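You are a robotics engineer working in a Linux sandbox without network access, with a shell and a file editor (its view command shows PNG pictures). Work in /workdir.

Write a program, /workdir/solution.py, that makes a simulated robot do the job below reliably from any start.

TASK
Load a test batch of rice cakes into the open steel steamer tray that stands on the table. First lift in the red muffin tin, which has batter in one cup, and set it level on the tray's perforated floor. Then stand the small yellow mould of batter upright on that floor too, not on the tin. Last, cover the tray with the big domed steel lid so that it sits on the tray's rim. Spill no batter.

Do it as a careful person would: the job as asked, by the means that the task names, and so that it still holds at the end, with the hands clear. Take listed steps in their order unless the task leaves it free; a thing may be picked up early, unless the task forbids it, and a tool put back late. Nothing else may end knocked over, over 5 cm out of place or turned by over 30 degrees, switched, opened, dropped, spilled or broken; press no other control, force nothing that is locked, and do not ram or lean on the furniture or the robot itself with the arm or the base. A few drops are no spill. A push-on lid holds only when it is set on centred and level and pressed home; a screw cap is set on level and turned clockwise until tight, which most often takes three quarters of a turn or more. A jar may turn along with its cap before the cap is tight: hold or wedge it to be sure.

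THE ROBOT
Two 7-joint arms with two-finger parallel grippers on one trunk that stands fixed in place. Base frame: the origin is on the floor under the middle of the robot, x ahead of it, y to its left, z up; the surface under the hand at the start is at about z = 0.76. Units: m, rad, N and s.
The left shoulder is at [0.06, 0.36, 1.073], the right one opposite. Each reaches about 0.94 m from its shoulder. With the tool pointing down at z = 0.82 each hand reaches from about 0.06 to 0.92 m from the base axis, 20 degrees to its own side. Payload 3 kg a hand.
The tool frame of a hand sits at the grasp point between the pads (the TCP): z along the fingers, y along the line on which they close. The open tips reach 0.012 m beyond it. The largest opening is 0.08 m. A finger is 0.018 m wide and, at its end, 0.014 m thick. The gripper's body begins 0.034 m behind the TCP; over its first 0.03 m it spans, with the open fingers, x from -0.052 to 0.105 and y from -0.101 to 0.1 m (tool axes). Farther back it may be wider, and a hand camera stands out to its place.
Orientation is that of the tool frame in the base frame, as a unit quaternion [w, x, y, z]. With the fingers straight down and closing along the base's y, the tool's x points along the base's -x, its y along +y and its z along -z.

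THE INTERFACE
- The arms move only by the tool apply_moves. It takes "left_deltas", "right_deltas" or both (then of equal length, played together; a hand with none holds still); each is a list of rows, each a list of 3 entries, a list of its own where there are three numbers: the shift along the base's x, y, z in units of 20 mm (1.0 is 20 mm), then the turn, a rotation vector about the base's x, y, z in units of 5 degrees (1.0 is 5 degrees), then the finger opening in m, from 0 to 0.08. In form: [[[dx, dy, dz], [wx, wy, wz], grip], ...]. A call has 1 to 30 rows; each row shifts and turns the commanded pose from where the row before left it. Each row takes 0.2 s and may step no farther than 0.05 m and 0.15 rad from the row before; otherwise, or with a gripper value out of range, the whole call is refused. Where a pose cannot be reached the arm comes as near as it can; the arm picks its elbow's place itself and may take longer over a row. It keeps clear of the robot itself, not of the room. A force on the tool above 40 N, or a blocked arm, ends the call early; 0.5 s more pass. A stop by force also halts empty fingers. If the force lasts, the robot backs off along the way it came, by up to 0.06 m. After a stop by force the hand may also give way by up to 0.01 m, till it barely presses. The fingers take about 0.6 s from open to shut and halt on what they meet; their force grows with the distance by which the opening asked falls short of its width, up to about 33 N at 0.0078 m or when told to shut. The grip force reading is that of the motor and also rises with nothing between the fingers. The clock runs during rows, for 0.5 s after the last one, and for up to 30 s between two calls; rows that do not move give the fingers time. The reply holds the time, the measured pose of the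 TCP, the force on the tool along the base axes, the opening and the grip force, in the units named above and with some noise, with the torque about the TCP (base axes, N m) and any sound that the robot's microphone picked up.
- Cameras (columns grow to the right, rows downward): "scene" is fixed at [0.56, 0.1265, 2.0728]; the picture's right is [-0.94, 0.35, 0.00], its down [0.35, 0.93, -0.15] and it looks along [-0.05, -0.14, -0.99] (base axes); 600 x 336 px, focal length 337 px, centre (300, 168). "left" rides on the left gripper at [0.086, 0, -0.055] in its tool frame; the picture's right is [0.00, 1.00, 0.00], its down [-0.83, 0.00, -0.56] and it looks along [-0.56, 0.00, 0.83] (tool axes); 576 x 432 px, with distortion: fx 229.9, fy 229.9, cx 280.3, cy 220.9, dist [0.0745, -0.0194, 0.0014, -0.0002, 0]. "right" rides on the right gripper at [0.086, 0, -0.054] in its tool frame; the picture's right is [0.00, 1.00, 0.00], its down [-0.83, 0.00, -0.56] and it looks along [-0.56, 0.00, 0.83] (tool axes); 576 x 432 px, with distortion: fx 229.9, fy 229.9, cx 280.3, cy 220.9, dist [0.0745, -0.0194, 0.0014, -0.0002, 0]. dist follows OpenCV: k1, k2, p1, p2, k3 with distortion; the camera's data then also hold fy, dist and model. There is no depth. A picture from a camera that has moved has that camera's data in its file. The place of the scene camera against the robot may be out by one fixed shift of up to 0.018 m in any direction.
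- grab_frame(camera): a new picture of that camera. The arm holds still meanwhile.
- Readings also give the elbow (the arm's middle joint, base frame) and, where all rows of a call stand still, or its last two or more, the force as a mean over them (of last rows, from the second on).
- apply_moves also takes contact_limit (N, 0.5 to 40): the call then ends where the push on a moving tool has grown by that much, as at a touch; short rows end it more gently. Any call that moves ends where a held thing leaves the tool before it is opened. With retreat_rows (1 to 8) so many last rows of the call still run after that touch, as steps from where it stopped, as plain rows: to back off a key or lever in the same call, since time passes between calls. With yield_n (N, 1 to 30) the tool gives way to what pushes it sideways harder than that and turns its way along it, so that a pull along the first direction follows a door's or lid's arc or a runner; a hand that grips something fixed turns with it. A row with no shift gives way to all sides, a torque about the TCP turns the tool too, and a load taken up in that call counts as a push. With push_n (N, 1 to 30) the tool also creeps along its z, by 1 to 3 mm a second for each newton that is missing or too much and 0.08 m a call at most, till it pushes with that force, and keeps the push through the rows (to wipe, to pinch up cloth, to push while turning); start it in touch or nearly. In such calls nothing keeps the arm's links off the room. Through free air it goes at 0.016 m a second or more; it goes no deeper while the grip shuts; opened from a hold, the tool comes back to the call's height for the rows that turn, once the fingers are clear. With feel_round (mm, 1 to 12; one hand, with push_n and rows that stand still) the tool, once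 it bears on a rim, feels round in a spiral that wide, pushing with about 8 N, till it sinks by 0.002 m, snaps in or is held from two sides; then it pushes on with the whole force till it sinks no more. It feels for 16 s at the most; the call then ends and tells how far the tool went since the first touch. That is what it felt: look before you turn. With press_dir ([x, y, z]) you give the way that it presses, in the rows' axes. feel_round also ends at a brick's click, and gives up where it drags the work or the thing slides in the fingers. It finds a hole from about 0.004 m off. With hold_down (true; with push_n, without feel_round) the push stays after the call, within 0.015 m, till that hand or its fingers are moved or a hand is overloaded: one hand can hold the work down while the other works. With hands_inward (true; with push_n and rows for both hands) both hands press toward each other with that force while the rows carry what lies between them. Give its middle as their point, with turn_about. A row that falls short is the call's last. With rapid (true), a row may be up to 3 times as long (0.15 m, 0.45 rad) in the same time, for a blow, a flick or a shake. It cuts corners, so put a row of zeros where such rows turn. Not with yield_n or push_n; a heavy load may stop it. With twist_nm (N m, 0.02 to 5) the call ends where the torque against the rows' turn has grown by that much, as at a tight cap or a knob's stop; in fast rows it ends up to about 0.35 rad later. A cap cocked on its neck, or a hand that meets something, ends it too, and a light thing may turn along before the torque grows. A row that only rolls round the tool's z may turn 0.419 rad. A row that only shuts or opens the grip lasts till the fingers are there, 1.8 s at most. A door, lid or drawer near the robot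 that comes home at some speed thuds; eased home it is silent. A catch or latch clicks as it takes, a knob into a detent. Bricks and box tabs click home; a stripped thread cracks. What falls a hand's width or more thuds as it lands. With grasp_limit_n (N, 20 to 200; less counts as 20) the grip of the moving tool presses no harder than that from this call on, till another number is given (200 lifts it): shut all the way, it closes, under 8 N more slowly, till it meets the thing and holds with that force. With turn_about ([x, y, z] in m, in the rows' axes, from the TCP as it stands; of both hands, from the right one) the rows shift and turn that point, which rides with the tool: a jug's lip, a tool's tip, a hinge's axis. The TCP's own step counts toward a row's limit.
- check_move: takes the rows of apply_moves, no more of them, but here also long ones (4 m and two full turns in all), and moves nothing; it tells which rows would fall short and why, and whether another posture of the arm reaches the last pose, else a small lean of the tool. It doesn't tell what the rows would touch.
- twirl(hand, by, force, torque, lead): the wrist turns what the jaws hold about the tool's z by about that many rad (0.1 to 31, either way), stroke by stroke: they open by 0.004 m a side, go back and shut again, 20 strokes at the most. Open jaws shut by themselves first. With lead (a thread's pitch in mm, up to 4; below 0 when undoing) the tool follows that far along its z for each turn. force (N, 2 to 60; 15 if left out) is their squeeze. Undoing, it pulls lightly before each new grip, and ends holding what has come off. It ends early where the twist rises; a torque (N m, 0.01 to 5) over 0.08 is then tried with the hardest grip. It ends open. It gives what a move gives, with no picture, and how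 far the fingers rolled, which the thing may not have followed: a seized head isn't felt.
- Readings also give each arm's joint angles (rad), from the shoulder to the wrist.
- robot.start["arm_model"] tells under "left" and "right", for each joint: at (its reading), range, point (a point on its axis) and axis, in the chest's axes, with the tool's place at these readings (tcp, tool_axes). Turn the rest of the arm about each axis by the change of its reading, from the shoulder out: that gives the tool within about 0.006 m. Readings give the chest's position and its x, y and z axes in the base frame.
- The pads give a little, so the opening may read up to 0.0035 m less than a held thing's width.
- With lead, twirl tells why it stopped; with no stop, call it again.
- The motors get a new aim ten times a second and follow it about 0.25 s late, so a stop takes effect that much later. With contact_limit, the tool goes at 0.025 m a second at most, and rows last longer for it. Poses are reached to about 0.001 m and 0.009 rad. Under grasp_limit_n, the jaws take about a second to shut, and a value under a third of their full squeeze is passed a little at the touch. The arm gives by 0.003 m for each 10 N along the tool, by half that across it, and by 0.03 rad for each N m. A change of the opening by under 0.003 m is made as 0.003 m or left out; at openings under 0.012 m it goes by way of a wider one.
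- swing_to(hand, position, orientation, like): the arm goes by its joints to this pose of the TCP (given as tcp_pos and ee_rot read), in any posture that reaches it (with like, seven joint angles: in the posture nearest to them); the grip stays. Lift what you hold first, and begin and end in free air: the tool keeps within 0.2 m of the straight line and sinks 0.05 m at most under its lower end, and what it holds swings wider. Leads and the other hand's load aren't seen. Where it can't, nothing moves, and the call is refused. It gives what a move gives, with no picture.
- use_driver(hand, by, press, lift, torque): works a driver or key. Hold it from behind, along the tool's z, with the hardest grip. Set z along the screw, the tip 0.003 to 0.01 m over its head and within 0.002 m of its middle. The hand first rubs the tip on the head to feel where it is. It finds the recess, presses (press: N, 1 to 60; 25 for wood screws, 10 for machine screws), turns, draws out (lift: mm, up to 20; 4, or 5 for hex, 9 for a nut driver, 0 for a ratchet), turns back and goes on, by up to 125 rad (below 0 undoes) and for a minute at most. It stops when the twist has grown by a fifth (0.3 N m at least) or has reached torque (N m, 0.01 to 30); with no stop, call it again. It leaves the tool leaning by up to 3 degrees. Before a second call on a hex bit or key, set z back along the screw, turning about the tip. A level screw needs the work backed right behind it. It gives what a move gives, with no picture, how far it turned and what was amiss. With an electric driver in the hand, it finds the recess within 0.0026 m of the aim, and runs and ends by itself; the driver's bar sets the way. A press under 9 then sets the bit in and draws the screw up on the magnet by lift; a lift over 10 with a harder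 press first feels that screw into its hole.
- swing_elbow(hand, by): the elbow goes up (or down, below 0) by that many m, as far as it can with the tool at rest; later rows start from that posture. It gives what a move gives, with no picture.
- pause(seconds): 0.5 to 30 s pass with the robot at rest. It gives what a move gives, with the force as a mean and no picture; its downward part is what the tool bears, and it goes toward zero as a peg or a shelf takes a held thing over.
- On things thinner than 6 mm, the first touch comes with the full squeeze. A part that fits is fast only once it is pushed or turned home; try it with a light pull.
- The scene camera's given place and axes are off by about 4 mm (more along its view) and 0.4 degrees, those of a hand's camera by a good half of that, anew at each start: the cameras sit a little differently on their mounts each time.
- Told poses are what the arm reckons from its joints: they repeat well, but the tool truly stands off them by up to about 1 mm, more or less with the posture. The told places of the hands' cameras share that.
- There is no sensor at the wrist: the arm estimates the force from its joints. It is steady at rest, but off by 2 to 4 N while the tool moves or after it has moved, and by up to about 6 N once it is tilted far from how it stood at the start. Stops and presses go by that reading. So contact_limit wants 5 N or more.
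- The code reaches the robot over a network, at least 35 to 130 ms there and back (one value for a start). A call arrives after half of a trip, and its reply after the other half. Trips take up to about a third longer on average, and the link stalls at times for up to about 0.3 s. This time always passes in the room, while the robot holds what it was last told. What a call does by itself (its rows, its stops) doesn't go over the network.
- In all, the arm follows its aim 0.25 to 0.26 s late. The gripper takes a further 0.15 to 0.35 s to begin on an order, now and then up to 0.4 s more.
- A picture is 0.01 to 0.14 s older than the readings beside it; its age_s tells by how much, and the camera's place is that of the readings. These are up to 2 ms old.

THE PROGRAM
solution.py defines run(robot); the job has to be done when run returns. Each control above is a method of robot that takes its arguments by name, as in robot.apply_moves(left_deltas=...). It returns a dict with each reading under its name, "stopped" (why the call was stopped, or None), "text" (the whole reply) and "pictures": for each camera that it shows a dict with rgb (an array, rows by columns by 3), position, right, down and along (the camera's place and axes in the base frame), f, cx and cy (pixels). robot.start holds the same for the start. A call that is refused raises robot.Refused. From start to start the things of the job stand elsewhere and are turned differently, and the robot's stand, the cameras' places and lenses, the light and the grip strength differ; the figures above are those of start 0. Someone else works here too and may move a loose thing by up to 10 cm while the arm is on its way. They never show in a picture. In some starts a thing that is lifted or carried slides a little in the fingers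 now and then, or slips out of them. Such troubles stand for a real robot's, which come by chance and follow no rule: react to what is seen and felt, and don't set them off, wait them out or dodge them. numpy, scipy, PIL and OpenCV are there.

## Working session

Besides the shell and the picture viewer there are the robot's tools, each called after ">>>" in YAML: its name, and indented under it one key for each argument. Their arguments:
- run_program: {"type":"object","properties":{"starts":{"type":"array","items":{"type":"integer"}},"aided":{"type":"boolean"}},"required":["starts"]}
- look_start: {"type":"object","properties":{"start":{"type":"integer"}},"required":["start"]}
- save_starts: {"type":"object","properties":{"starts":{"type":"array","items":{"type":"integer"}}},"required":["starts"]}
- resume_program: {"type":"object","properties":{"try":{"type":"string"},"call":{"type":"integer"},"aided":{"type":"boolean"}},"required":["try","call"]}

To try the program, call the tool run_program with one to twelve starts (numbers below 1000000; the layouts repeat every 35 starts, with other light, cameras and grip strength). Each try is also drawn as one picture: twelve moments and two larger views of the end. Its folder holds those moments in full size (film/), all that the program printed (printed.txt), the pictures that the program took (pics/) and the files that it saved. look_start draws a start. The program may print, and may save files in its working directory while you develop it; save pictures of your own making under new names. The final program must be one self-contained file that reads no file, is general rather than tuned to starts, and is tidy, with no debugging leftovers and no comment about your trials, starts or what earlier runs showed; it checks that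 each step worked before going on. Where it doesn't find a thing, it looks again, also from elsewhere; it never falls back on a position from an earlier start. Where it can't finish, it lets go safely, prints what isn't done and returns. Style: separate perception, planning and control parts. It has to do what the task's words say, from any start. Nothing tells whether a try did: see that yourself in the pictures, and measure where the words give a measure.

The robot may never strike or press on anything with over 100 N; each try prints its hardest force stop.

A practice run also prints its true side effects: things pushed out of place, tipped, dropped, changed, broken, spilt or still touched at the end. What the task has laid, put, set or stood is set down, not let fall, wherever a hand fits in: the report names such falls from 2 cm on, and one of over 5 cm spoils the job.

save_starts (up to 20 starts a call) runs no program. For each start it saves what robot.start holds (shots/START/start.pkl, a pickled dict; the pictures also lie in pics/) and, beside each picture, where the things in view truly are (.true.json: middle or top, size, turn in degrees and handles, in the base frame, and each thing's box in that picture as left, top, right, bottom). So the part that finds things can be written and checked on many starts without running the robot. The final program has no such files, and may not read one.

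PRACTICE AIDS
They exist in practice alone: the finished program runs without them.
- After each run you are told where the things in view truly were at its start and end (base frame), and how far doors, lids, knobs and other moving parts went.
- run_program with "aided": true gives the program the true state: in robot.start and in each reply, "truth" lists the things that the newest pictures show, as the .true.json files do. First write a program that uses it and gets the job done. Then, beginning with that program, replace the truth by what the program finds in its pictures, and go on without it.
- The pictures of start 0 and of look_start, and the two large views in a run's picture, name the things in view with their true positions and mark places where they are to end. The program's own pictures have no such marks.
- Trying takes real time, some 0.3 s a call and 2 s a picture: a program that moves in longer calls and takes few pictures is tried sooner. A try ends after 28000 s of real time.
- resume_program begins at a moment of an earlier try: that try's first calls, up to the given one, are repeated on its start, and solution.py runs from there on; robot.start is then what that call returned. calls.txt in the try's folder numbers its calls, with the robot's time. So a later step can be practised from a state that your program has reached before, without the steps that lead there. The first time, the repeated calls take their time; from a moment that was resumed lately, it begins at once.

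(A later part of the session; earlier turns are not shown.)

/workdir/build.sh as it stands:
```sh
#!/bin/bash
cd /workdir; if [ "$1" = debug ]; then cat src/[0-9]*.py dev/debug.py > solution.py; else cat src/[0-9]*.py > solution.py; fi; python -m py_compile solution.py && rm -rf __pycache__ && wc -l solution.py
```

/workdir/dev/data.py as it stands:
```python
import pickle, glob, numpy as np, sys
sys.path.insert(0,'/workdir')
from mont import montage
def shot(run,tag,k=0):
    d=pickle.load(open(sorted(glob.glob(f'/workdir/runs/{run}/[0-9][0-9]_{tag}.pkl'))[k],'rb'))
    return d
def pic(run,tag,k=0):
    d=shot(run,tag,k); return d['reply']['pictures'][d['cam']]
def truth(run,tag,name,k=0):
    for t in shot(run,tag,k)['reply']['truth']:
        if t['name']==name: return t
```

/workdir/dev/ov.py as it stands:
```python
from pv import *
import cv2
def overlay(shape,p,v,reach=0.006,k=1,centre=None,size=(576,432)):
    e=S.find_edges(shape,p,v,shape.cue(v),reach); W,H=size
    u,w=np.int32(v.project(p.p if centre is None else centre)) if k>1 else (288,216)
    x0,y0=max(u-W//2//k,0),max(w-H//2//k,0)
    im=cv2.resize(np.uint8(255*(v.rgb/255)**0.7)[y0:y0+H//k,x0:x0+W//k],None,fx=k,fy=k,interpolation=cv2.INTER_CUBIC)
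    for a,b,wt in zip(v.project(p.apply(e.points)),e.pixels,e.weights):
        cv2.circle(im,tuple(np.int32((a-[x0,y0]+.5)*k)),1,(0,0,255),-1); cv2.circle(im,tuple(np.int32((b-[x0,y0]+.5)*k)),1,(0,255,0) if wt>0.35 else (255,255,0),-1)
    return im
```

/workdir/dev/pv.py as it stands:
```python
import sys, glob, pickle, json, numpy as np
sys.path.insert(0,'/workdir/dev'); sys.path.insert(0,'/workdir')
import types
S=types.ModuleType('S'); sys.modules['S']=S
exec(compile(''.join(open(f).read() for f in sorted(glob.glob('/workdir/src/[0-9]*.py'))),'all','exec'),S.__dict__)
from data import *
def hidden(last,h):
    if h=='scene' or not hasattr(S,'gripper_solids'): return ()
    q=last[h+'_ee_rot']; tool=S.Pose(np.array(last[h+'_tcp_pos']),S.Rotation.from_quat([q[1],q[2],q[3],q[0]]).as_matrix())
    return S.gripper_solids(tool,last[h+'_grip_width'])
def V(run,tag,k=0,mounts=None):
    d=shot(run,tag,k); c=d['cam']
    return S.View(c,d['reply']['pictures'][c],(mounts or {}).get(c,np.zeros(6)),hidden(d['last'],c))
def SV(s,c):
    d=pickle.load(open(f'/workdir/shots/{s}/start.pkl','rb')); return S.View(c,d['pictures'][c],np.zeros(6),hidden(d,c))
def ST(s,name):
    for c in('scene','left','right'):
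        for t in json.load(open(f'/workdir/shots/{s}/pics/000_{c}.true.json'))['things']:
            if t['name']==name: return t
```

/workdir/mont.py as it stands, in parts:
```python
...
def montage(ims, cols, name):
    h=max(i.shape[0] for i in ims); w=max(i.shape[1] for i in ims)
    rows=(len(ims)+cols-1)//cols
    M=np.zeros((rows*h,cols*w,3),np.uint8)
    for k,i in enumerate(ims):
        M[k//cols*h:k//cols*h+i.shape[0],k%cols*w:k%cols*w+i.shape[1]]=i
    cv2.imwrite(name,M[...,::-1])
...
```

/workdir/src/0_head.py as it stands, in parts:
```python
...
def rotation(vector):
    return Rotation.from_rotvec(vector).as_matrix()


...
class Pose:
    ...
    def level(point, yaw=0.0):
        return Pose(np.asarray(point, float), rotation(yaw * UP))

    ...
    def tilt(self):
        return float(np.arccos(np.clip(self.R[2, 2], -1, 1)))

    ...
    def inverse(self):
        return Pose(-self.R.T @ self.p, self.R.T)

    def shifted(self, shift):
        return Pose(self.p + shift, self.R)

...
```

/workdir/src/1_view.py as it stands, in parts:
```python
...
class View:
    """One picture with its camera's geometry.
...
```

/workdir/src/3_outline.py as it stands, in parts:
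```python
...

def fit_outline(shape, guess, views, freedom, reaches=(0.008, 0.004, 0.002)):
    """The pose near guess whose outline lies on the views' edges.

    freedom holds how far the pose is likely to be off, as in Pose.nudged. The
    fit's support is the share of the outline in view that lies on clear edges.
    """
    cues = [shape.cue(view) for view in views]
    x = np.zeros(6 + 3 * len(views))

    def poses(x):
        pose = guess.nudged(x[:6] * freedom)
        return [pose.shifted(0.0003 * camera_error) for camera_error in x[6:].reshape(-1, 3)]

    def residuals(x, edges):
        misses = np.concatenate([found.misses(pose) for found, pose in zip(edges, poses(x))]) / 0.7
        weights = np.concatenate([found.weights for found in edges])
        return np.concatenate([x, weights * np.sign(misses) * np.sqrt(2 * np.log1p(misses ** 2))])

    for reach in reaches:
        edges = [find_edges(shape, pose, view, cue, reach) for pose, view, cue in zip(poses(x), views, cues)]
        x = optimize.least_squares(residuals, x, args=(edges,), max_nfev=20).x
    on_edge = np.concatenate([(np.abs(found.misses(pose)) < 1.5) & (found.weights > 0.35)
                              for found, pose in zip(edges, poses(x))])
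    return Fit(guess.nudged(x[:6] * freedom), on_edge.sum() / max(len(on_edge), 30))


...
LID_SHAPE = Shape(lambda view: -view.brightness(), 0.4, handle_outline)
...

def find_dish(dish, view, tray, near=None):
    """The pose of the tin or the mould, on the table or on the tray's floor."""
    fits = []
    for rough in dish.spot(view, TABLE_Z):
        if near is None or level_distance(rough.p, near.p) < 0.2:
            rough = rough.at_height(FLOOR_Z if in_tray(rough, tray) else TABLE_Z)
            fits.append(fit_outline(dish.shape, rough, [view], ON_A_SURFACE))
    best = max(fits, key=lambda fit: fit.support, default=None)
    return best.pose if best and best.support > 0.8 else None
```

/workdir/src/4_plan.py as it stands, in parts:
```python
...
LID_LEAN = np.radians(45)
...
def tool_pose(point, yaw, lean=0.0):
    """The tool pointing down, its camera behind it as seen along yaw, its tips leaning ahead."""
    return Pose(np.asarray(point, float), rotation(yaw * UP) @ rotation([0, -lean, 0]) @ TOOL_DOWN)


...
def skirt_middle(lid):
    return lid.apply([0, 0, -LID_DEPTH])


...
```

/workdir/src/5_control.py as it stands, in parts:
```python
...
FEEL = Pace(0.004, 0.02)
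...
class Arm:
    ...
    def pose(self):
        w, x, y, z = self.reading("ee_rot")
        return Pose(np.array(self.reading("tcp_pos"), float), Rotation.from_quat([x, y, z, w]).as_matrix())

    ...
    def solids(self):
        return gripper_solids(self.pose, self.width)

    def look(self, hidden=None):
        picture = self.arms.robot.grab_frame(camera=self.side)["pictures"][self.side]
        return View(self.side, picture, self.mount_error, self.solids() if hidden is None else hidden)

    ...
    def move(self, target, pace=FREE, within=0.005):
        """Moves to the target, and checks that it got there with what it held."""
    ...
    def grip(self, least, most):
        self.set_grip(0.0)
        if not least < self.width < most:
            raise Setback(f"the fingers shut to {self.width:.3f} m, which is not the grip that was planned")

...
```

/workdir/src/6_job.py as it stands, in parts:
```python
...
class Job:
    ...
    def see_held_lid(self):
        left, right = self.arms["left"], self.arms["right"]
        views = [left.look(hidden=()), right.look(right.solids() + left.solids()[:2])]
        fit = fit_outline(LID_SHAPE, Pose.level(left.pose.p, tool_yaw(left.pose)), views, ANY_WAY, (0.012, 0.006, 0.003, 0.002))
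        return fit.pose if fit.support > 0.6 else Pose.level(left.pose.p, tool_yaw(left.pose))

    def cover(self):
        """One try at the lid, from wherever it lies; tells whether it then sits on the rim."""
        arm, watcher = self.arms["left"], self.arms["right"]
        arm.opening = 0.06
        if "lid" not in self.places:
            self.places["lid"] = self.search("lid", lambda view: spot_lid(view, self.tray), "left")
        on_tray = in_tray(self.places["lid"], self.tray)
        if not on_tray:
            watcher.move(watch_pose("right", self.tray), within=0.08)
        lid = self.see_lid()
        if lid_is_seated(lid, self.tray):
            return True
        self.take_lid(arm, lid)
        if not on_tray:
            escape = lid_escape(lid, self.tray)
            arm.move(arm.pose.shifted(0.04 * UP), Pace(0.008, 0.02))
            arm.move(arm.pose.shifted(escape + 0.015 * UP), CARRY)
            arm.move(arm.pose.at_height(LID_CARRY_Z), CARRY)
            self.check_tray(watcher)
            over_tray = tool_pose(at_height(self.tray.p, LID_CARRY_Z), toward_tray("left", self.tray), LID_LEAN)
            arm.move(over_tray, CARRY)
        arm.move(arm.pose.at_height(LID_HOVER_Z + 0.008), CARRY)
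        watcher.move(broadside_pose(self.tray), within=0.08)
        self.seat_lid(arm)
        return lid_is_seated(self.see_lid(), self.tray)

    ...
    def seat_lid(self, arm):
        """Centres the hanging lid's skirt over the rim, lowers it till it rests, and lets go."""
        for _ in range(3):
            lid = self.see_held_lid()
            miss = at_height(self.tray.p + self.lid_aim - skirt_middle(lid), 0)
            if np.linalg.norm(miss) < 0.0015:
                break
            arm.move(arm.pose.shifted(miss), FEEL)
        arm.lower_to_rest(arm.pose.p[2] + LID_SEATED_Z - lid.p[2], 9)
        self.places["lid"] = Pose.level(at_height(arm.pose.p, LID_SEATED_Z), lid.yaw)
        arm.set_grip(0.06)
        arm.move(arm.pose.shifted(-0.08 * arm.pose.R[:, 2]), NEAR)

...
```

```bash
cd /workdir && cut -c1-200 runs/011_start5/printed.txt | grep -v "^   PIC" | head -128; cat > dev/dv.py <<'EOF'
from pv import *
from ov import overlay
import cv2
def load(run,n): return pickle.load(open(glob.glob(f'/workdir/runs/{run}/{n:02d}_*.pkl')[0],'rb'))
def DV(run,n,hide=True,mounts=None):
    d=load(run,n); c=d['cam']; return S.View(c,d['reply']['pictures'][c],(mounts or d['mounts'])[c],hidden(d['last'],c) if hide else ())
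def tool(run,n,h):
    last=load(run,n)['last']; q=last[h+'_ee_rot']; return S.Pose(np.array(last[h+'_tcp_pos']),S.Rotation.from_quat([q[1],q[2],q[3],q[0]]).as_matrix())
def lidtruth(run,n):
    t=load(run,n)['truth']['steamer lid']; return S.Pose.level(t['handles'][0],np.radians(t['yaw']))
EOF
cd dev; python - <<'EOF'
from dv import *
r='011_start5'; p=lidtruth(r,25)
montage([overlay(S.LID_SHAPE,p,DV(r,24,False),0.004),np.uint8(DV(r,25).rgb),overlay(S.LID_SHAPE,p,DV(r,25),0.004,4)],3,'/workdir/pics/a.png')
EOF
```

```text
      TRUTH n tin ([0.36, -0.33, 0.776], 0, None) 0.0
      TRUTH  tray ([0.72, -0.15, 0.763], None, None) -70.0
      TRUTH mould ([0.271, -0.101, 0.775], 0, None) -1.0
      TRUTH r lid ([0.47, 0.25, 0.874], 0, [[0.47, 0.25, 0.978]]) -90.0
      OTHER {'name': 'rim of the upper steamer tray', 'top': [0.72, -0.15, 0.866], 'size': [0.437, 0.437], 'yaw': -78.0}
      OTHER {'name': 'upper steamer tray', 'centre': [0.72, -0.15, 0.85], 'size': [0.579, 0.453, 0.18], 'yaw': -70.0, 'tilt': 0, 'foot_top_z': [0.76, 0.94], 'handles': [[0.815, -0.412, 0.93], [0.625, 
      OTHER {'name': 'sauce ladle', 'centre': [0.82, 0.34, 0.79], 'size': [0.201, 0.056, 0.059], 'yaw': -6.0, 'tilt': 0, 'foot_top_z': [0.76, 0.819], 'handles': [[0.782, 0.345, 0.779]]}
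   1.2 r 3 [0.424, -0.2297, 1.1707] w 0.0801 F [0.3, -1.6, 0.2] q [0.1, -0.3, 0.1, 2.1, 0.1, 1.7, 0.2] 
      TRAY 85 [0.7183, -0.1509, 0.76] yaw -9.9 tilt 0.00 up [0.0, 0.0] ERR [-1.7, -0.9, -0.0]
   4.3 r 7 [0.6352, -0.1254, 1.0373] w 0.0801 F [-1.3, -0.3, -0.5] q [0.2, 0.3, 0.2, 1.8, -0.1, 1.1, 1.0] 
      TRAY 86 [0.7185, -0.1505, 0.76] yaw -10.0 tilt 0.00 up [0.0, 0.0] ERR [-1.5, -0.5, -0.0]
   9.8 r 18 [0.6878, -0.2246, 1.0346] w 0.0801 F [0.2, -0.3, -0.6] q [-0.1, 0.3, 0.4, 1.7, -0.1, 1.1, -1.2] 
      OTHER {'name': 'anthurium leaf', 'centre': [0.912, -0.504, 1.012], 'moves': 'turns', 'axis': [0.21, -0.98, 0.0], 'pivot': [1.048, -0.479, 0.875], 'now': 0.1, 'shut_open': [-25.0, 35.0]}
      OTHER {'name': 'anthurium flower', 'centre': [1.035, -0.428, 1.143], 'moves': 'turns', 'axis': [-0.79, -0.61, 0.0], 'pivot': [1.054, -0.462, 0.875], 'now': -0.0, 'shut_open': [-25.0, 35.0]}
      TRAY 84 [0.7206, -0.15, 0.76] yaw -10.0 tilt 0.00 up [0.0, 0.0] ERR [0.6, 0.0, -0.0]
   13.2 r 8 [0.5642, -0.4476, 1.1963] w 0.0801 F [0.1, 0.5, -0.3] q [-0.3, -0.2, 0.2, 1.9, 0.0, 1.4, -1.3] 
   15.0 l 6 [0.5726, -0.0377, 1.0964] w 0.0801 F [0.0, 0.3, -0.6] q [0.4, 0.3, 0.3, 1.6, -0.1, 1.2, 0.1] 
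      TRAY 93 [0.7145, -0.1507, 0.76] yaw -10.2 tilt 0.00 up [0.0, 0.0] ERR [-5.5, -0.7, -0.0]
   18.9 l 7 [0.676, 0.1797, 1.1953] w 0.0801 F [-1.2, 0.5, -1.5] q [0.1, 0.3, 0.2, 1.4, -0.1, 1.5, -1.1] 
      TRAY 91 [0.7141, -0.1465, 0.76] yaw -10.1 tilt 0.00 up [0.0, 0.0] ERR [-5.9, 3.5, -0.0]
   21.6 l 1 [0.6766, 0.1817, 1.1964] w 0.0801 F [-0.5, 0.8, -0.5] q [0.1, 0.3, 0.2, 1.4, -0.1, 1.5, -1.1] 
      CAL [0.7195, -0.1501, 0.76] yaw -10.0 tilt 0.00 up [0.0, 0.0] ERR [-0.5, -0.1, -0.0] {'left': [2.1, 0.2, -3.2, -4.5, 3.3, -1.5], 'right': [0.9, 0.5, -0.2, 0.8, 0.2, 0.2]}
   25.6 l 13 [0.4233, 0.2293, 1.1699] w 0.0801 F [2.3, 0.8, 0.2] q [0.1, -0.3, 0.2, 2.1, 0.1, 1.7, 0.2] 
      SPOTLID [0.464, 0.247, 0.978] yaw 90.0 tilt 0.00 up [0.0, 0.0] ERR [-6.0, -3.0, 0.0] skirtERR [-6.0, -3.0]
   29.3 r 10 [0.423, -0.2299, 1.1716] w 0.0801 F [0.3, -1.0, -0.9] q [-0.3, -0.4, 0.5, 2.1, 0.2, 1.7, 0.1] 
      FIT n tin 1 sup 1.00 [0.3594, -0.3307, 0.7592] yaw 90.1 tilt 0.00 up [0.0, 0.0] ERR [-0.6, -0.7, -0.8]
   33.1 l 13 [0.6765, 0.1819, 1.1962] w 0.0801 F [-0.7, 0.0, -1.2] q [0.1, 0.3, 0.2, 1.4, -0.0, 1.5, -1.1] 
   CHECK ['right_deltas'] every row is in reach
   36.7 r 14 [0.3599, -0.3597, 1.0101] w 0.0581 F [-0.1, 0.2, 0.4] q [-0.0, -0.7, 0.0, 2.9, 0.0, 1.0, -1.6] 
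      OTHER {'name': 'part-topped muffin tin', 'centre': [0.64, -0.602, 0.776], 'size': [0.186, 0.268, 0.032], 'yaw': 127.0, 'tilt': 0, 'foot_top_z': [0.76, 0.792]}
      FIT n tin 1 sup 1.00 [0.3593, -0.3301, 0.7594] yaw 90.0 tilt 0.00 up [0.0, 0.0] ERR [-0.7, -0.1, -0.6]
   39.0 r 4 [0.36, -0.3758, 0.8689] w 0.0581 F [0.0, -0.1, 0.5] q [-0.2, -0.3, 0.2, 3.0, 0.1, 0.4, -1.7] 
      FIT n tin 1 sup 1.00 [0.359, -0.3291, 0.7599] yaw 90.0 tilt 0.00 up [0.0, 0.0] ERR [-1.0, 0.9, -0.1]
   41.1 r 4 [0.3586, -0.3288, 0.8143] w 0.0581 F [0.0, -0.7, 0.3] q [-0.4, -0.0, 0.5, 3.0, 0.0, 0.1, -1.5] 
   43.5 r 9 [0.3589, -0.3292, 0.7788] w 0.0581 F [-1.1, 0.6, 1.5] q [-0.1, 0.2, 0.0, 2.9, -0.6, 0.0, -1.0] 
   45.3 r 1 [0.3589, -0.3292, 0.7791] w 0.0297 F [-1.7, -0.1, 3.3] q [-0.1, 0.2, 0.0, 2.9, -0.6, 0.0, -1.0] 
   48.1 r 10 [0.3586, -0.3289, 0.9351] w 0.0252 F [0.9, 1.9, -4.5] q [-0.3, -0.6, 0.5, 3.0, 0.4, 0.7, -1.8] 
   48.9 l 1 [0.6768, 0.1814, 1.1959] w 0.0801 F [0.6, 0.2, -1.1] q [0.1, 0.3, 0.2, 1.4, -0.0, 1.5, -1.1] 
      TRUTH n tin ([0.359, -0.329, 0.922], 2, None) 0.0
      TRAY 92 [0.7193, -0.1509, 0.76] yaw -10.0 tilt 0.00 up [0.0, 0.0] ERR [-0.7, -0.9, -0.0]
   55.4 r 24 [0.7312, -0.1797, 0.9346] w 0.022 F [-1.5, 0.1, -4.4] q [-0.2, 0.7, 0.6, 1.6, -0.4, 1.0, 0.1] 
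   57.8 r 8 [0.7299, -0.1812, 0.8058] w 0.022 F [-0.3, -0.4, -4.0] q [-0.1, 0.9, 0.5, 1.6, -0.5, 0.8, 0.2] 
   59.2 r 9 [0.7303, -0.1817, 0.7993] w 0.0217 F [-1.1, 0.2, -2.5] q [-0.1, 0.9, 0.5, 1.6, -0.5, 0.8, 0.2] stopped in row 4 (right hand): the force on the tool changed by as much as was asked; the 
   60.3 r 8 [0.7306, -0.1817, 0.7993] w 0.0217 F [-0.9, -0.1, -2.2] q [-0.1, 0.9, 0.5, 1.6, -0.5, 0.8, 0.2] stopped in row 3 (right hand): the force on the tool changed by as much as was asked; the 
   61.5 r 1 [0.7297, -0.1813, 0.7995] w 0.0577 F [-0.8, -0.2, 0.3] q [-0.1, 0.9, 0.5, 1.6, -0.5, 0.8, 0.2] 
   64.4 r 11 [0.7294, -0.1812, 1.0093] w 0.0577 F [0.5, -0.7, 0.0] q [-0.2, 0.6, 0.6, 1.5, -0.3, 1.1, 0.1] 
      TRUTH n tin ([0.73, -0.182, 0.779], 0, None) -70.0
      FIT n tin 1 sup 0.99 [0.7309, -0.1807, 0.7629] yaw 19.9 tilt 0.00 up [0.0, 0.0] ERR [0.9, 1.3, -0.1]
   67.6 r 9 [0.4238, -0.2304, 1.172] w 0.0577 F [-1.1, -0.7, 0.6] q [-0.4, -0.4, 0.5, 2.1, 0.2, 1.7, 0.1] 
      FIT mould 1 sup 1.00 [0.2711, -0.1024, 0.7601] yaw 0.0 tilt 0.00 up [0.0, 0.0] ERR [0.1, -1.4, 0.1]
   69.8 l 1 [0.6769, 0.1811, 1.1959] w 0.0801 F [-1.4, 0.2, -0.8] q [0.1, 0.3, 0.2, 1.4, -0.0, 1.5, -1.1] 
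   CHECK ['right_deltas'] every row is in reach
   73.8 r 16 [0.2782, -0.1311, 1.0097] w 0.0798 F [-0.2, -1.0, 0.3] q [0.4, -0.7, 0.5, 2.9, 0.4, 1.0, -1.3] 
      FIT mould 1 sup 1.00 [0.2703, -0.1026, 0.7601] yaw 0.0 tilt 0.00 up [0.0, 0.0] ERR [-0.7, -1.6, 0.1]
   76.7 r 5 [0.2697, -0.1023, 0.8404] w 0.0798 F [-0.6, 0.3, 1.3] q [0.2, -0.1, 0.7, 2.9, 0.2, 0.3, -1.1] 
      FIT mould 1 sup 1.00 [0.2703, -0.1018, 0.7603] yaw -0.2 tilt 0.00 up [0.0, 0.0] ERR [-0.7, -0.8, 0.3]
   78.7 r 2 [0.2709, -0.1026, 0.8153] w 0.0798 F [0.1, 0.9, 0.4] q [0.1, 0.1, 0.7, 2.9, -0.2, 0.2, -0.8] 
   81.1 r 9 [0.2705, -0.1019, 0.7799] w 0.0798 F [0.5, 0.2, 0.2] q [0.4, 0.2, 0.3, 2.8, -0.7, 0.1, -0.4] 
   82.9 r 1 [0.2704, -0.1019, 0.7799] w 0.0528 F [0.3, 0.3, 0.2] q [0.4, 0.2, 0.3, 2.8, -0.7, 0.1, -0.4] 
   85.5 r 10 [0.2695, -0.1011, 0.936] w 0.0528 F [0.7, -0.8, -1.4] q [0.3, -0.5, 0.7, 2.9, 0.5, 0.7, -1.3] 
   86.4 l 1 [0.6773, 0.1813, 1.1959] w 0.0801 F [0.7, 0.6, 0.0] q [0.1, 0.3, 0.2, 1.4, -0.0, 1.5, -1.1] 
      TRUTH mould ([0.27, -0.1, 0.931], 0, None) -1.0
      TRAY 38 [0.719, -0.1509, 0.76] yaw -10.1 tilt 0.00 up [0.0, 0.0] ERR [-1.0, -0.9, 0.0]
   93.1 r 25 [0.6826, -0.0487, 0.9355] w 0.0525 F [-0.3, 0.8, -1.1] q [0.0, 0.7, 0.5, 1.6, -0.4, 1.0, -1.2] 
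   95.3 r 8 [0.6827, -0.0475, 0.807] w 0.0525 F [-0.6, 0.6, -1.1] q [0.1, 0.9, 0.4, 1.6, -0.5, 0.8, -1.2] 
   97.8 r 10 [0.683, -0.0479, 0.7828] w 0.0525 F [0.0, -1.1, -0.7] q [0.1, 0.9, 0.4, 1.5, -0.5, 0.8, -1.2] stopped in row 9 (right hand): the force on the tool changed by as much as was asked; the 
   99.1 r 1 [0.683, -0.048, 0.7828] w 0.0801 F [-0.2, -1.1, -0.8] q [0.1, 0.9, 0.4, 1.5, -0.5, 0.8, -1.2] 
   102.2 r 12 [0.6825, -0.0479, 1.0093] w 0.0801 F [-0.5, -0.4, -1.5] q [0.0, 0.6, 0.5, 1.5, -0.3, 1.2, -1.3] 
      TRUTH mould ([0.683, -0.047, 0.778], 0, None) 4.0
      FIT mould 1 sup 1.00 [0.683, -0.0492, 0.7635] yaw -0.0 tilt 0.00 up [0.0, 0.0] ERR [-0.0, -2.2, 0.5]
   107.2 r 12 [0.5663, -0.4453, 1.1967] w 0.0801 F [0.8, 0.1, 0.0] q [-0.4, -0.2, 0.2, 1.9, 0.0, 1.4, -1.3] 
   109.2 l 7 [0.5735, 0.3066, 1.0485] w 0.0598 F [-0.7, -0.1, 0.8] q [-0.2, 0.0, 0.0, 2.2, 0.8, 1.2, -2.1] 
   111.4 l 6 [0.355, 0.3071, 1.0471] w 0.0598 F [-0.3, -1.2, -0.2] q [-0.2, -0.7, -0.0, 2.8, 0.8, 1.3, -2.1] 
      FIT r lid 2 sup 0.98 [0.4698, 0.2506, 0.9777] yaw 89.9 tilt 0.00 up [0.0, 0.0] ERR [-0.2, 0.6, -0.3] skirtERR [-0.2, 0.6]
   116.1 l 6 [0.4696, 0.3068, 1.0344] w 0.0598 F [-0.9, 0.3, -1.5] q [-0.2, -0.3, -0.0, 2.5, 0.8, 1.2, -2.2] 
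      FIT r lid 1 sup 1.00 [0.4699, 0.2526, 0.978] yaw 90.0 tilt 0.00 up [0.0, 0.0] ERR [-0.1, 2.6, -0.0] skirtERR [-0.1, 2.6]
   117.6 l 3 [0.4692, 0.2727, 0.9992] w 0.0598 F [-0.5, 0.5, 0.1] q [-0.1, -0.2, 0.0, 2.6, 0.9, 1.1, -2.2] 
   119.9 l 8 [0.4702, 0.25, 0.9772] w 0.0598 F [-0.4, -0.1, 1.5] q [-0.1, -0.2, 0.1, 2.6, 1.0, 1.0, -2.3] 
   121.5 l 1 [0.4699, 0.25, 0.9772] w 0.0136 F [-1.0, -0.9, 1.6] q [-0.1, -0.2, 0.1, 2.6, 1.0, 1.0, -2.3] 
   123.3 l 5 [0.4705, 0.2499, 1.0172] w 0.0 F [-1.2, 1.0, 0.8] q [-0.1, -0.3, 0.1, 2.6, 1.0, 1.1, -2.2] stopped in row 5 (left hand): the held thing left the tool; the commanded pose is now the 
While covering the tray with the lid: it slipped out of the fingers.
   124.7 l 1 [0.4705, 0.2499, 1.0172] w 0.0598 F [-1.1, 1.0, 0.8] q [-0.1, -0.3, 0.1, 2.6, 1.0, 1.1, -2.2] 
   126.4 r 1 [0.5661, -0.4478, 1.1964] w 0.0801 F [0.2, 0.4, -0.9] q [-0.4, -0.2, 0.2, 1.9, 0.0, 1.4, -1.3] 
   128.0 l 4 [0.5798, 0.3109, 1.0472] w 0.0598 F [-1.8, 0.8, -0.3] q [-0.1, 0.0, -0.0, 2.2, 0.8, 1.2, -2.1] 
      TRUTH r lid ([0.474, 0.25, 0.874], 0, [[0.474, 0.25, 0.978]]) -90.0
   130.0 l 6 [0.359, 0.3098, 1.0469] w 0.0598 F [-0.2, 0.1, 0.8] q [-0.2, -0.7, -0.1, 2.8, 0.8, 1.3, -2.2] 
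      FIT r lid 2 sup 0.98 [0.4739, 0.2509, 0.9777] yaw 90.0 tilt 0.00 up [0.0, 0.0] ERR [-0.1, 0.9, -0.3] skirtERR [-0.1, 0.9]
   135.5 l 6 [0.4751, 0.3075, 1.0356] w 0.0598 F [-2.1, -0.3, 1.1] q [-0.1, -0.3, -0.0, 2.5, 0.8, 1.2, -2.2] 
      FIT r lid 1 sup 0.99 [0.4736, 0.2536, 0.978] yaw 90.0 tilt 0.00 up [0.0, 0.0] ERR [-0.4, 3.6, -0.0] skirtERR [-0.4, 3.6]
   137.0 l 3 [0.4733, 0.2719, 0.9989] w 0.0598 F [-1.4, 0.2, 1.1] q [-0.1, -0.2, 0.0, 2.6, 0.9, 1.1, -2.2] 
   139.3 l 8 [0.4741, 0.2514, 0.9768] w 0.0598 F [-1.1, 0.2, 1.0] q [-0.0, -0.2, 0.0, 2.6, 1.0, 1.0, -2.3] 
   140.7 l 1 [0.4742, 0.2513, 0.9769] w 0.0136 F [-1.4, 0.2, 1.2] q [-0.0, -0.2, 0.0, 2.6, 1.0, 1.0, -2.3] 
   142.4 l 5 [0.4747, 0.2513, 1.0173] w 0.0136 F [-0.9, 0.0, -6.9] q [-0.0, -0.2, 0.0, 2.6, 0.9, 1.1, -2.2] 
   144.1 l 5 [0.4439, 0.317, 1.0319] w 0.0136 F [-0.4, -1.2, -6.1] q [-0.1, -0.3, -0.1, 2.6, 0.8, 1.2, -2.2] 
   146.5 l 9 [0.4444, 0.3167, 1.1832] w 0.0136 F [-0.8, -0.3, -6.6] q [-0.2, -0.5, -0.1, 2.4, 0.7, 1.5, -1.9] 
   147.4 r 1 [0.5663, -0.4469, 1.1967] w 0.0801 F [-0.5, -0.4, -0.1] q [-0.4, -0.2, 0.2, 1.9, 0.0, 1.4, -1.3] 
      TRUTH r lid ([0.445, 0.315, 1.08], 0, [[0.444, 0.315, 1.184]]) -90.0
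      TRAY None None
   155.2 l 30 [0.7024, -0.1216, 1.1833] w 0.0136 F [-2.2, 2.0, -7.1] q [0.4, 0.4, 0.3, 1.5, -0.1, 0.4, -0.0] 
   156.4 l 2 [0.7195, -0.151, 1.1837] w 0.0136 F [-1.3, 0.4, -7.0] q [0.5, 0.6, 0.2, 1.3, -0.2, 0.5, 0.1] 
   157.8 l 4 [0.7195, -0.1507, 1.1225] w 0.0136 F [-1.9, -0.3, -6.0] q [0.5, 0.6, 0.2, 1.4, -0.2, 0.4, 0.1] 
   159.9 r 7 [0.631, -0.319, 1.1828] w 0.0801 F [1.8, 1.0, -2.1] q [-0.3, -0.1, 0.2, 2.1, 0.8, 1.1, -1.6] 
      TRUTH r lid ([0.721, -0.151, 1.019], 0, [[0.721, -0.151, 1.124]]) -38.0
      FIT r lid 2 sup 0.91 [0.7222, -0.1484, 1.1231] yaw -33.3 tilt 2.01 up [0.52, -1.94] ERR [1.2, 2.6, -0.9] skirtERR [-0.8, 10.0]
   161.9 l 3 [0.7186, -0.1597, 1.1221] w 0.0136 F [-1.5, -0.2, -5.7] q [0.5, 0.6, 0.2, 1.4, -0.2, 0.4, 0.1] 
      TRUTH r lid ([0.72, -0.16, 1.019], 0, [[0.72, -0.16, 1.123]]) -38.0
      TRUTH r lid ([0.72, -0.16, 1.019], 0, [[0.72, -0.16, 1.124]]) -38.0
      FIT r lid 2 sup 0.92 [0.7207, -0.1576, 1.1228] yaw -33.8 tilt 0.98 up [0.74, -0.64] ERR [0.7, 2.4, -1.2] skirtERR [-2.1, 4.8]
   163.8 l 2 [0.7206, -0.1543, 1.1225] w 0.0136 F [-1.7, -0.7, -6.0] q [0.5, 0.6, 0.2, 1.4, -0.2, 0.4, 0.1] 
      TRUTH r lid ([0.722, -0.155, 1.019], 0, [[0.722, -0.155, 1.123]]) -38.0
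      TRUTH r lid ([0.722, -0.155, 1.019], 0, [[0.722, -0.155, 1.124]]) -38.0
      FIT r lid 2 sup 0.92 [0.7226, -0.1526, 1.123] yaw -34.0 tilt 1.20 up [1.06, -0.57] ERR [0.6, 2.4, -1.0] skirtERR [-3.4, 4.5]
   167.7 l 12 [0.7203, -0.1548, 1.0869] w 0.0136 F [-2.8, 0.3, -6.2] q [0.5, 0.6, 0.1, 1.4, -0.2, 0.3, 0.1] stopped in row 12 (left hand): the force on the tool changed by as much as was asked; the 
   169.3 l 1 [0.7206, -0.1544, 1.0868] w 0.0602 F [-2.5, 0.4, -0.3] q [0.5, 0.6, 0.1, 1.4, -0.2, 0.3, 0.1] 
   170.9 l 5 [0.6758, -0.1197, 1.143] w 0.0602 F [-0.5, 0.0, -0.1] q [0.5, 0.4, 0.2, 1.7, -0.2, 0.3, 0.1] 
   172.2 l 3 [0.7319, -0.0303, 1.1582] w 0.0602 F [-2.6, -0.2, 0.9] q [0.3, 0.4, 0.2, 1.7, -0.0, 0.3, -0.1] 
      TRUTH r lid ([0.722, -0.156, 0.984], 0, [[0.722, -0.156, 1.088]]) -38.0
   174.4 l 6 [0.6086, -0.2121, 1.1581] w 0.0602 F [-0.7, 0.3, -1.2] q [0.8, 0.4, 0.0, 1.6, -0.4, 0.4, 0.5] 
   175.3 r 1 [0.6315, -0.318, 1.1828] w 0.0801 F [1.8, 0.8, -1.8] q [-0.3, -0.1, 0.2, 2.1, 0.8, 1.1, -1.6] 
      FIT r lid 3 sup 1.00 [0.7208, -0.1548, 1.0871] yaw -37.6 tilt 0.17 up [0.08, -0.15] ERR [-1.2, 1.2, -0.9] skirtERR [-1.5, 1.7]
Done: the tin and the mould stand in the tray, and the lid sits on its rim.
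```

View /workdir/pics/a.png

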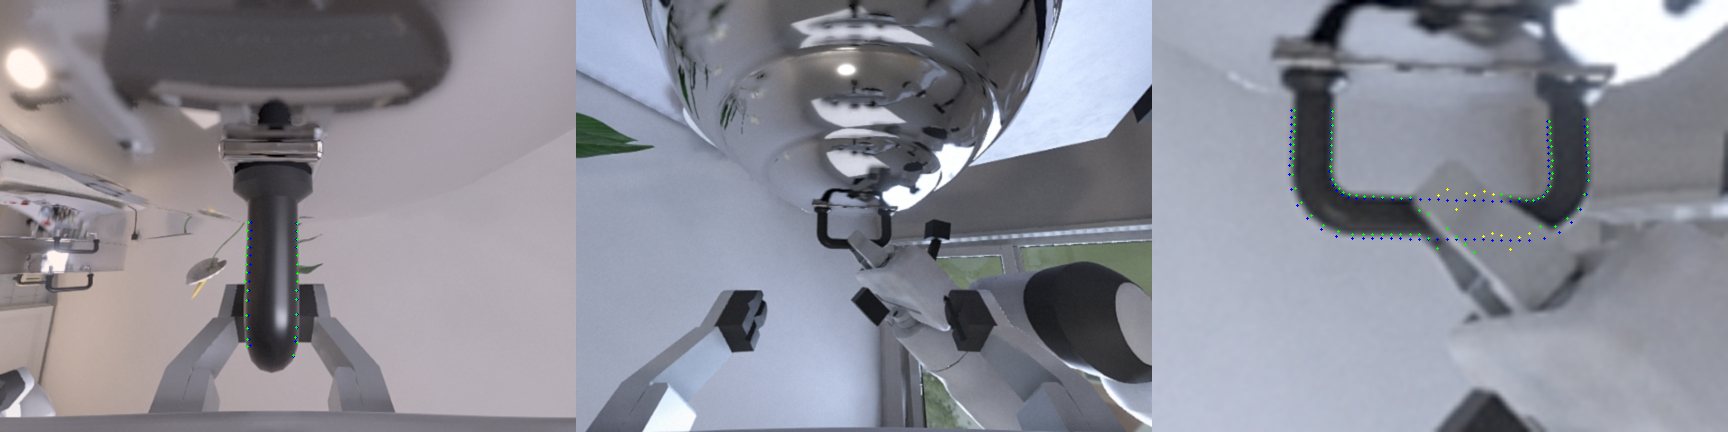

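```bash
cd /workdir && python - <<'EOF'
t=open('src/3_outline.py').read()
t=t.replace("def fit_outline(shape, guess, views, freedom, reaches=(0.008, 0.004, 0.002)):","def fit_outline(shape, guess, views, freedom, reaches=(0.008, 0.004, 0.002, 0.002), camera_sigma=0.0005):").replace("pose.shifted(0.0003 * camera_error)","pose.shifted(camera_sigma * camera_error)")
open('src/3_outline.py','w').write(t)
EOF
cd dev; cat > t7.py <<'EOF'
from dv import *
np.set_printoptions(precision=2,suppress=True)
def held(r,n,sig,fr,which=(0,1)):
    L=tool(r,n,'left'); d=load(r,n+1)
    vl=DV(r,n,False); vr=S.View('right',d['reply']['pictures']['right'],d['mounts']['right'],hidden(d['last'],'right')+hidden(d['last'],'left')[:2])
    g=L@S.tool_pose(np.zeros(3),0,S.LID_LEAN).inverse()
    f=S.fit_outline(S.LID_SHAPE,g,[[vl,vr][k] for k in which],np.array(fr),(0.012,0.006,0.003,0.002),sig)
    t=d['truth']['steamer lid']; h=np.array(t['handles'][0]); sk=h+(np.array(t['centre'])-h)*0.218/0.1045
    Y=S.rotation(g.yaw*S.UP)
    return f'sup {f.support:.2f} dp {(f.pose.p-h)@Y*1000} tilt(pitch,roll) {np.degrees(f.pose.R[:,2]@Y)[:2]} tool {np.degrees(g.R[:,2]@Y)[:2]} true {np.degrees((h-t["centre"])@Y/0.1045)[:2]} skirt {((S.skirt_middle(f.pose)-sk)@Y)[:2]*1000}'
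if __name__=='__main__':
  for sig in (0.0005,0.001,0.002):
    for n in (24,26,28): print(sig,n,held('011_start5',n,sig,[0.004,0.0005,0.008,0.03,0.03,0.003]))
  for n in (24,26,28): print('L',held('011_start5',n,0.001,[0.004,0.0005,0.008,0.03,0.03,0.003],(0,)));print('R',held('011_start5',n,0.001,[0.004,0.0005,0.008,0.003,0.03,0.003],(1,)))
EOF
python t7.py
```

```text
0.0005 24 sup 0.92 dp [-1.39 -0.16 -0.96] tilt(pitch,roll) [0.27 0.36] tool [0.14 0.05] true [0. 0.] skirt [-2.42 -1.52]
0.0005 26 sup 0.98 dp [-1.47 -0.47 -1.04] tilt(pitch,roll) [0.   0.04] tool [0.22 0.14] true [0. 0.] skirt [-1.48 -0.62]
0.0005 28 sup 0.90 dp [-1.52 -0.23 -0.93] tilt(pitch,roll) [0.27 0.24] tool [0.14 0.05] true [0. 0.] skirt [-2.56 -1.15]
0.001 24 sup 0.95 dp [-2.3  -0.45 -1.48] tilt(pitch,roll) [ 0.23 -0.37] tool [0.14 0.05] true [0. 0.] skirt [-3.16  0.98]
0.001 26 sup 0.99 dp [-2.38 -0.53 -2.05] tilt(pitch,roll) [-0.27 -0.13] tool [0.22 0.14] true [0. 0.] skirt [-1.37 -0.04]
0.001 28 sup 0.97 dp [-2.42 -0.29 -1.89] tilt(pitch,roll) [ 0.05 -0.24] tool [0.14 0.05] true [0. 0.] skirt [-2.62  0.64]
0.002 24 sup 0.98 dp [-2.37 -0.58 -2.16] tilt(pitch,roll) [ 0.2  -0.14] tool [0.14 0.05] true [0. 0.] skirt [-3.13 -0.04]
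0.002 26 sup 0.99 dp [-2.55 -0.59 -2.71] tilt(pitch,roll) [-0.37 -0.19] tool [0.22 0.14] true [0. 0.] skirt [-1.15  0.12]
0.002 28 sup 0.97 dp [-2.43 -0.31 -2.08] tilt(pitch,roll) [ 0.13 -0.28] tool [0.14 0.05] true [0. 0.] skirt [-2.93  0.77]
L sup 0.90 dp [-2.99 -0.53 -3.52] tilt(pitch,roll) [ 2.33 -0.19] tool [0.14 0.05] true [0. 0.] skirt [-11.87   0.21]
R sup 0.99 dp [-0.84 -0.55 -1.17] tilt(pitch,roll) [-0.25  0.05] tool [0.14 0.05] true [0. 0.] skirt [ 0.12 -0.74]
L sup 0.93 dp [-2.88 -0.57 -3.71] tilt(pitch,roll) [ 2.11 -0.15] tool [0.22 0.14] true [0. 0.] skirt [-10.93  -0.02]
R sup 1.00 dp [-0.82 -0.58 -1.44] tilt(pitch,roll) [-0.58  0.14] tool [0.22 0.14] true [0. 0.] skirt [ 1.39 -1.13]
L sup 0.93 dp [-3.26 -0.28 -4.13] tilt(pitch,roll) [ 2.42 -0.34] tool [0.14 0.05] true [0. 0.] skirt [-12.48   1.02]
R sup 0.97 dp [-0.8  -0.33 -1.22] tilt(pitch,roll) [-0.12  0.05] tool [0.14 0.05] true [0. 0.] skirt [-0.34 -0.54]
```

```bash
cd /workdir && python - <<'EOF'
t=open('src/3_outline.py').read()
t=t.replace('''def find_dish(''','''def measure_held_lid(pinched, own_view, side_view):
    """How the lid hangs in the fingers, given its pose had it not slid since the grip.

    The view from the side shows its slide and pitch; the hand's own, its roll about the bar.
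    """
    lid = pinched
    for view, freedom, camera_sigma in ((side_view, [0.003, 0, 0.008, 0, 0.02, 0], 0.0007),
                                        (own_view, [0, 0, 0, 0.02, 0, 0], 0.002)):
        fit = fit_outline(LID_SHAPE, lid, [view], np.array(freedom), (0.012, 0.006, 0.003, 0.002), camera_sigma)
        if fit.support > 0.6:
            lid = fit.pose
    return lid


def find_dish(''')
open('src/3_outline.py','w').write(t)
t=open('src/6_job.py').read()
a=t.index('        views = [left.look(hidden=())'); b=t.index('    def cover')
t=t[:a]+'''        pinched = left.pose @ tool_pose(np.zeros(3), 0.0, LID_LEAN).inverse()
        return measure_held_lid(pinched, left.look(hidden=()), right.look(right.solids() + left.solids()[:2]))

'''+t[b:]
t=t.replace('''            if np.linalg.norm(miss) < 0.0015:
                break
            arm.move(arm.pose.shifted(miss), FEEL)
''','''            arm.move(arm.pose.shifted(miss), FEEL)
            if np.linalg.norm(miss) < 0.003:
                break
''')
open('src/6_job.py','w').write(t)
EOF
./build.sh debug
```

```text
1293 solution.py
```

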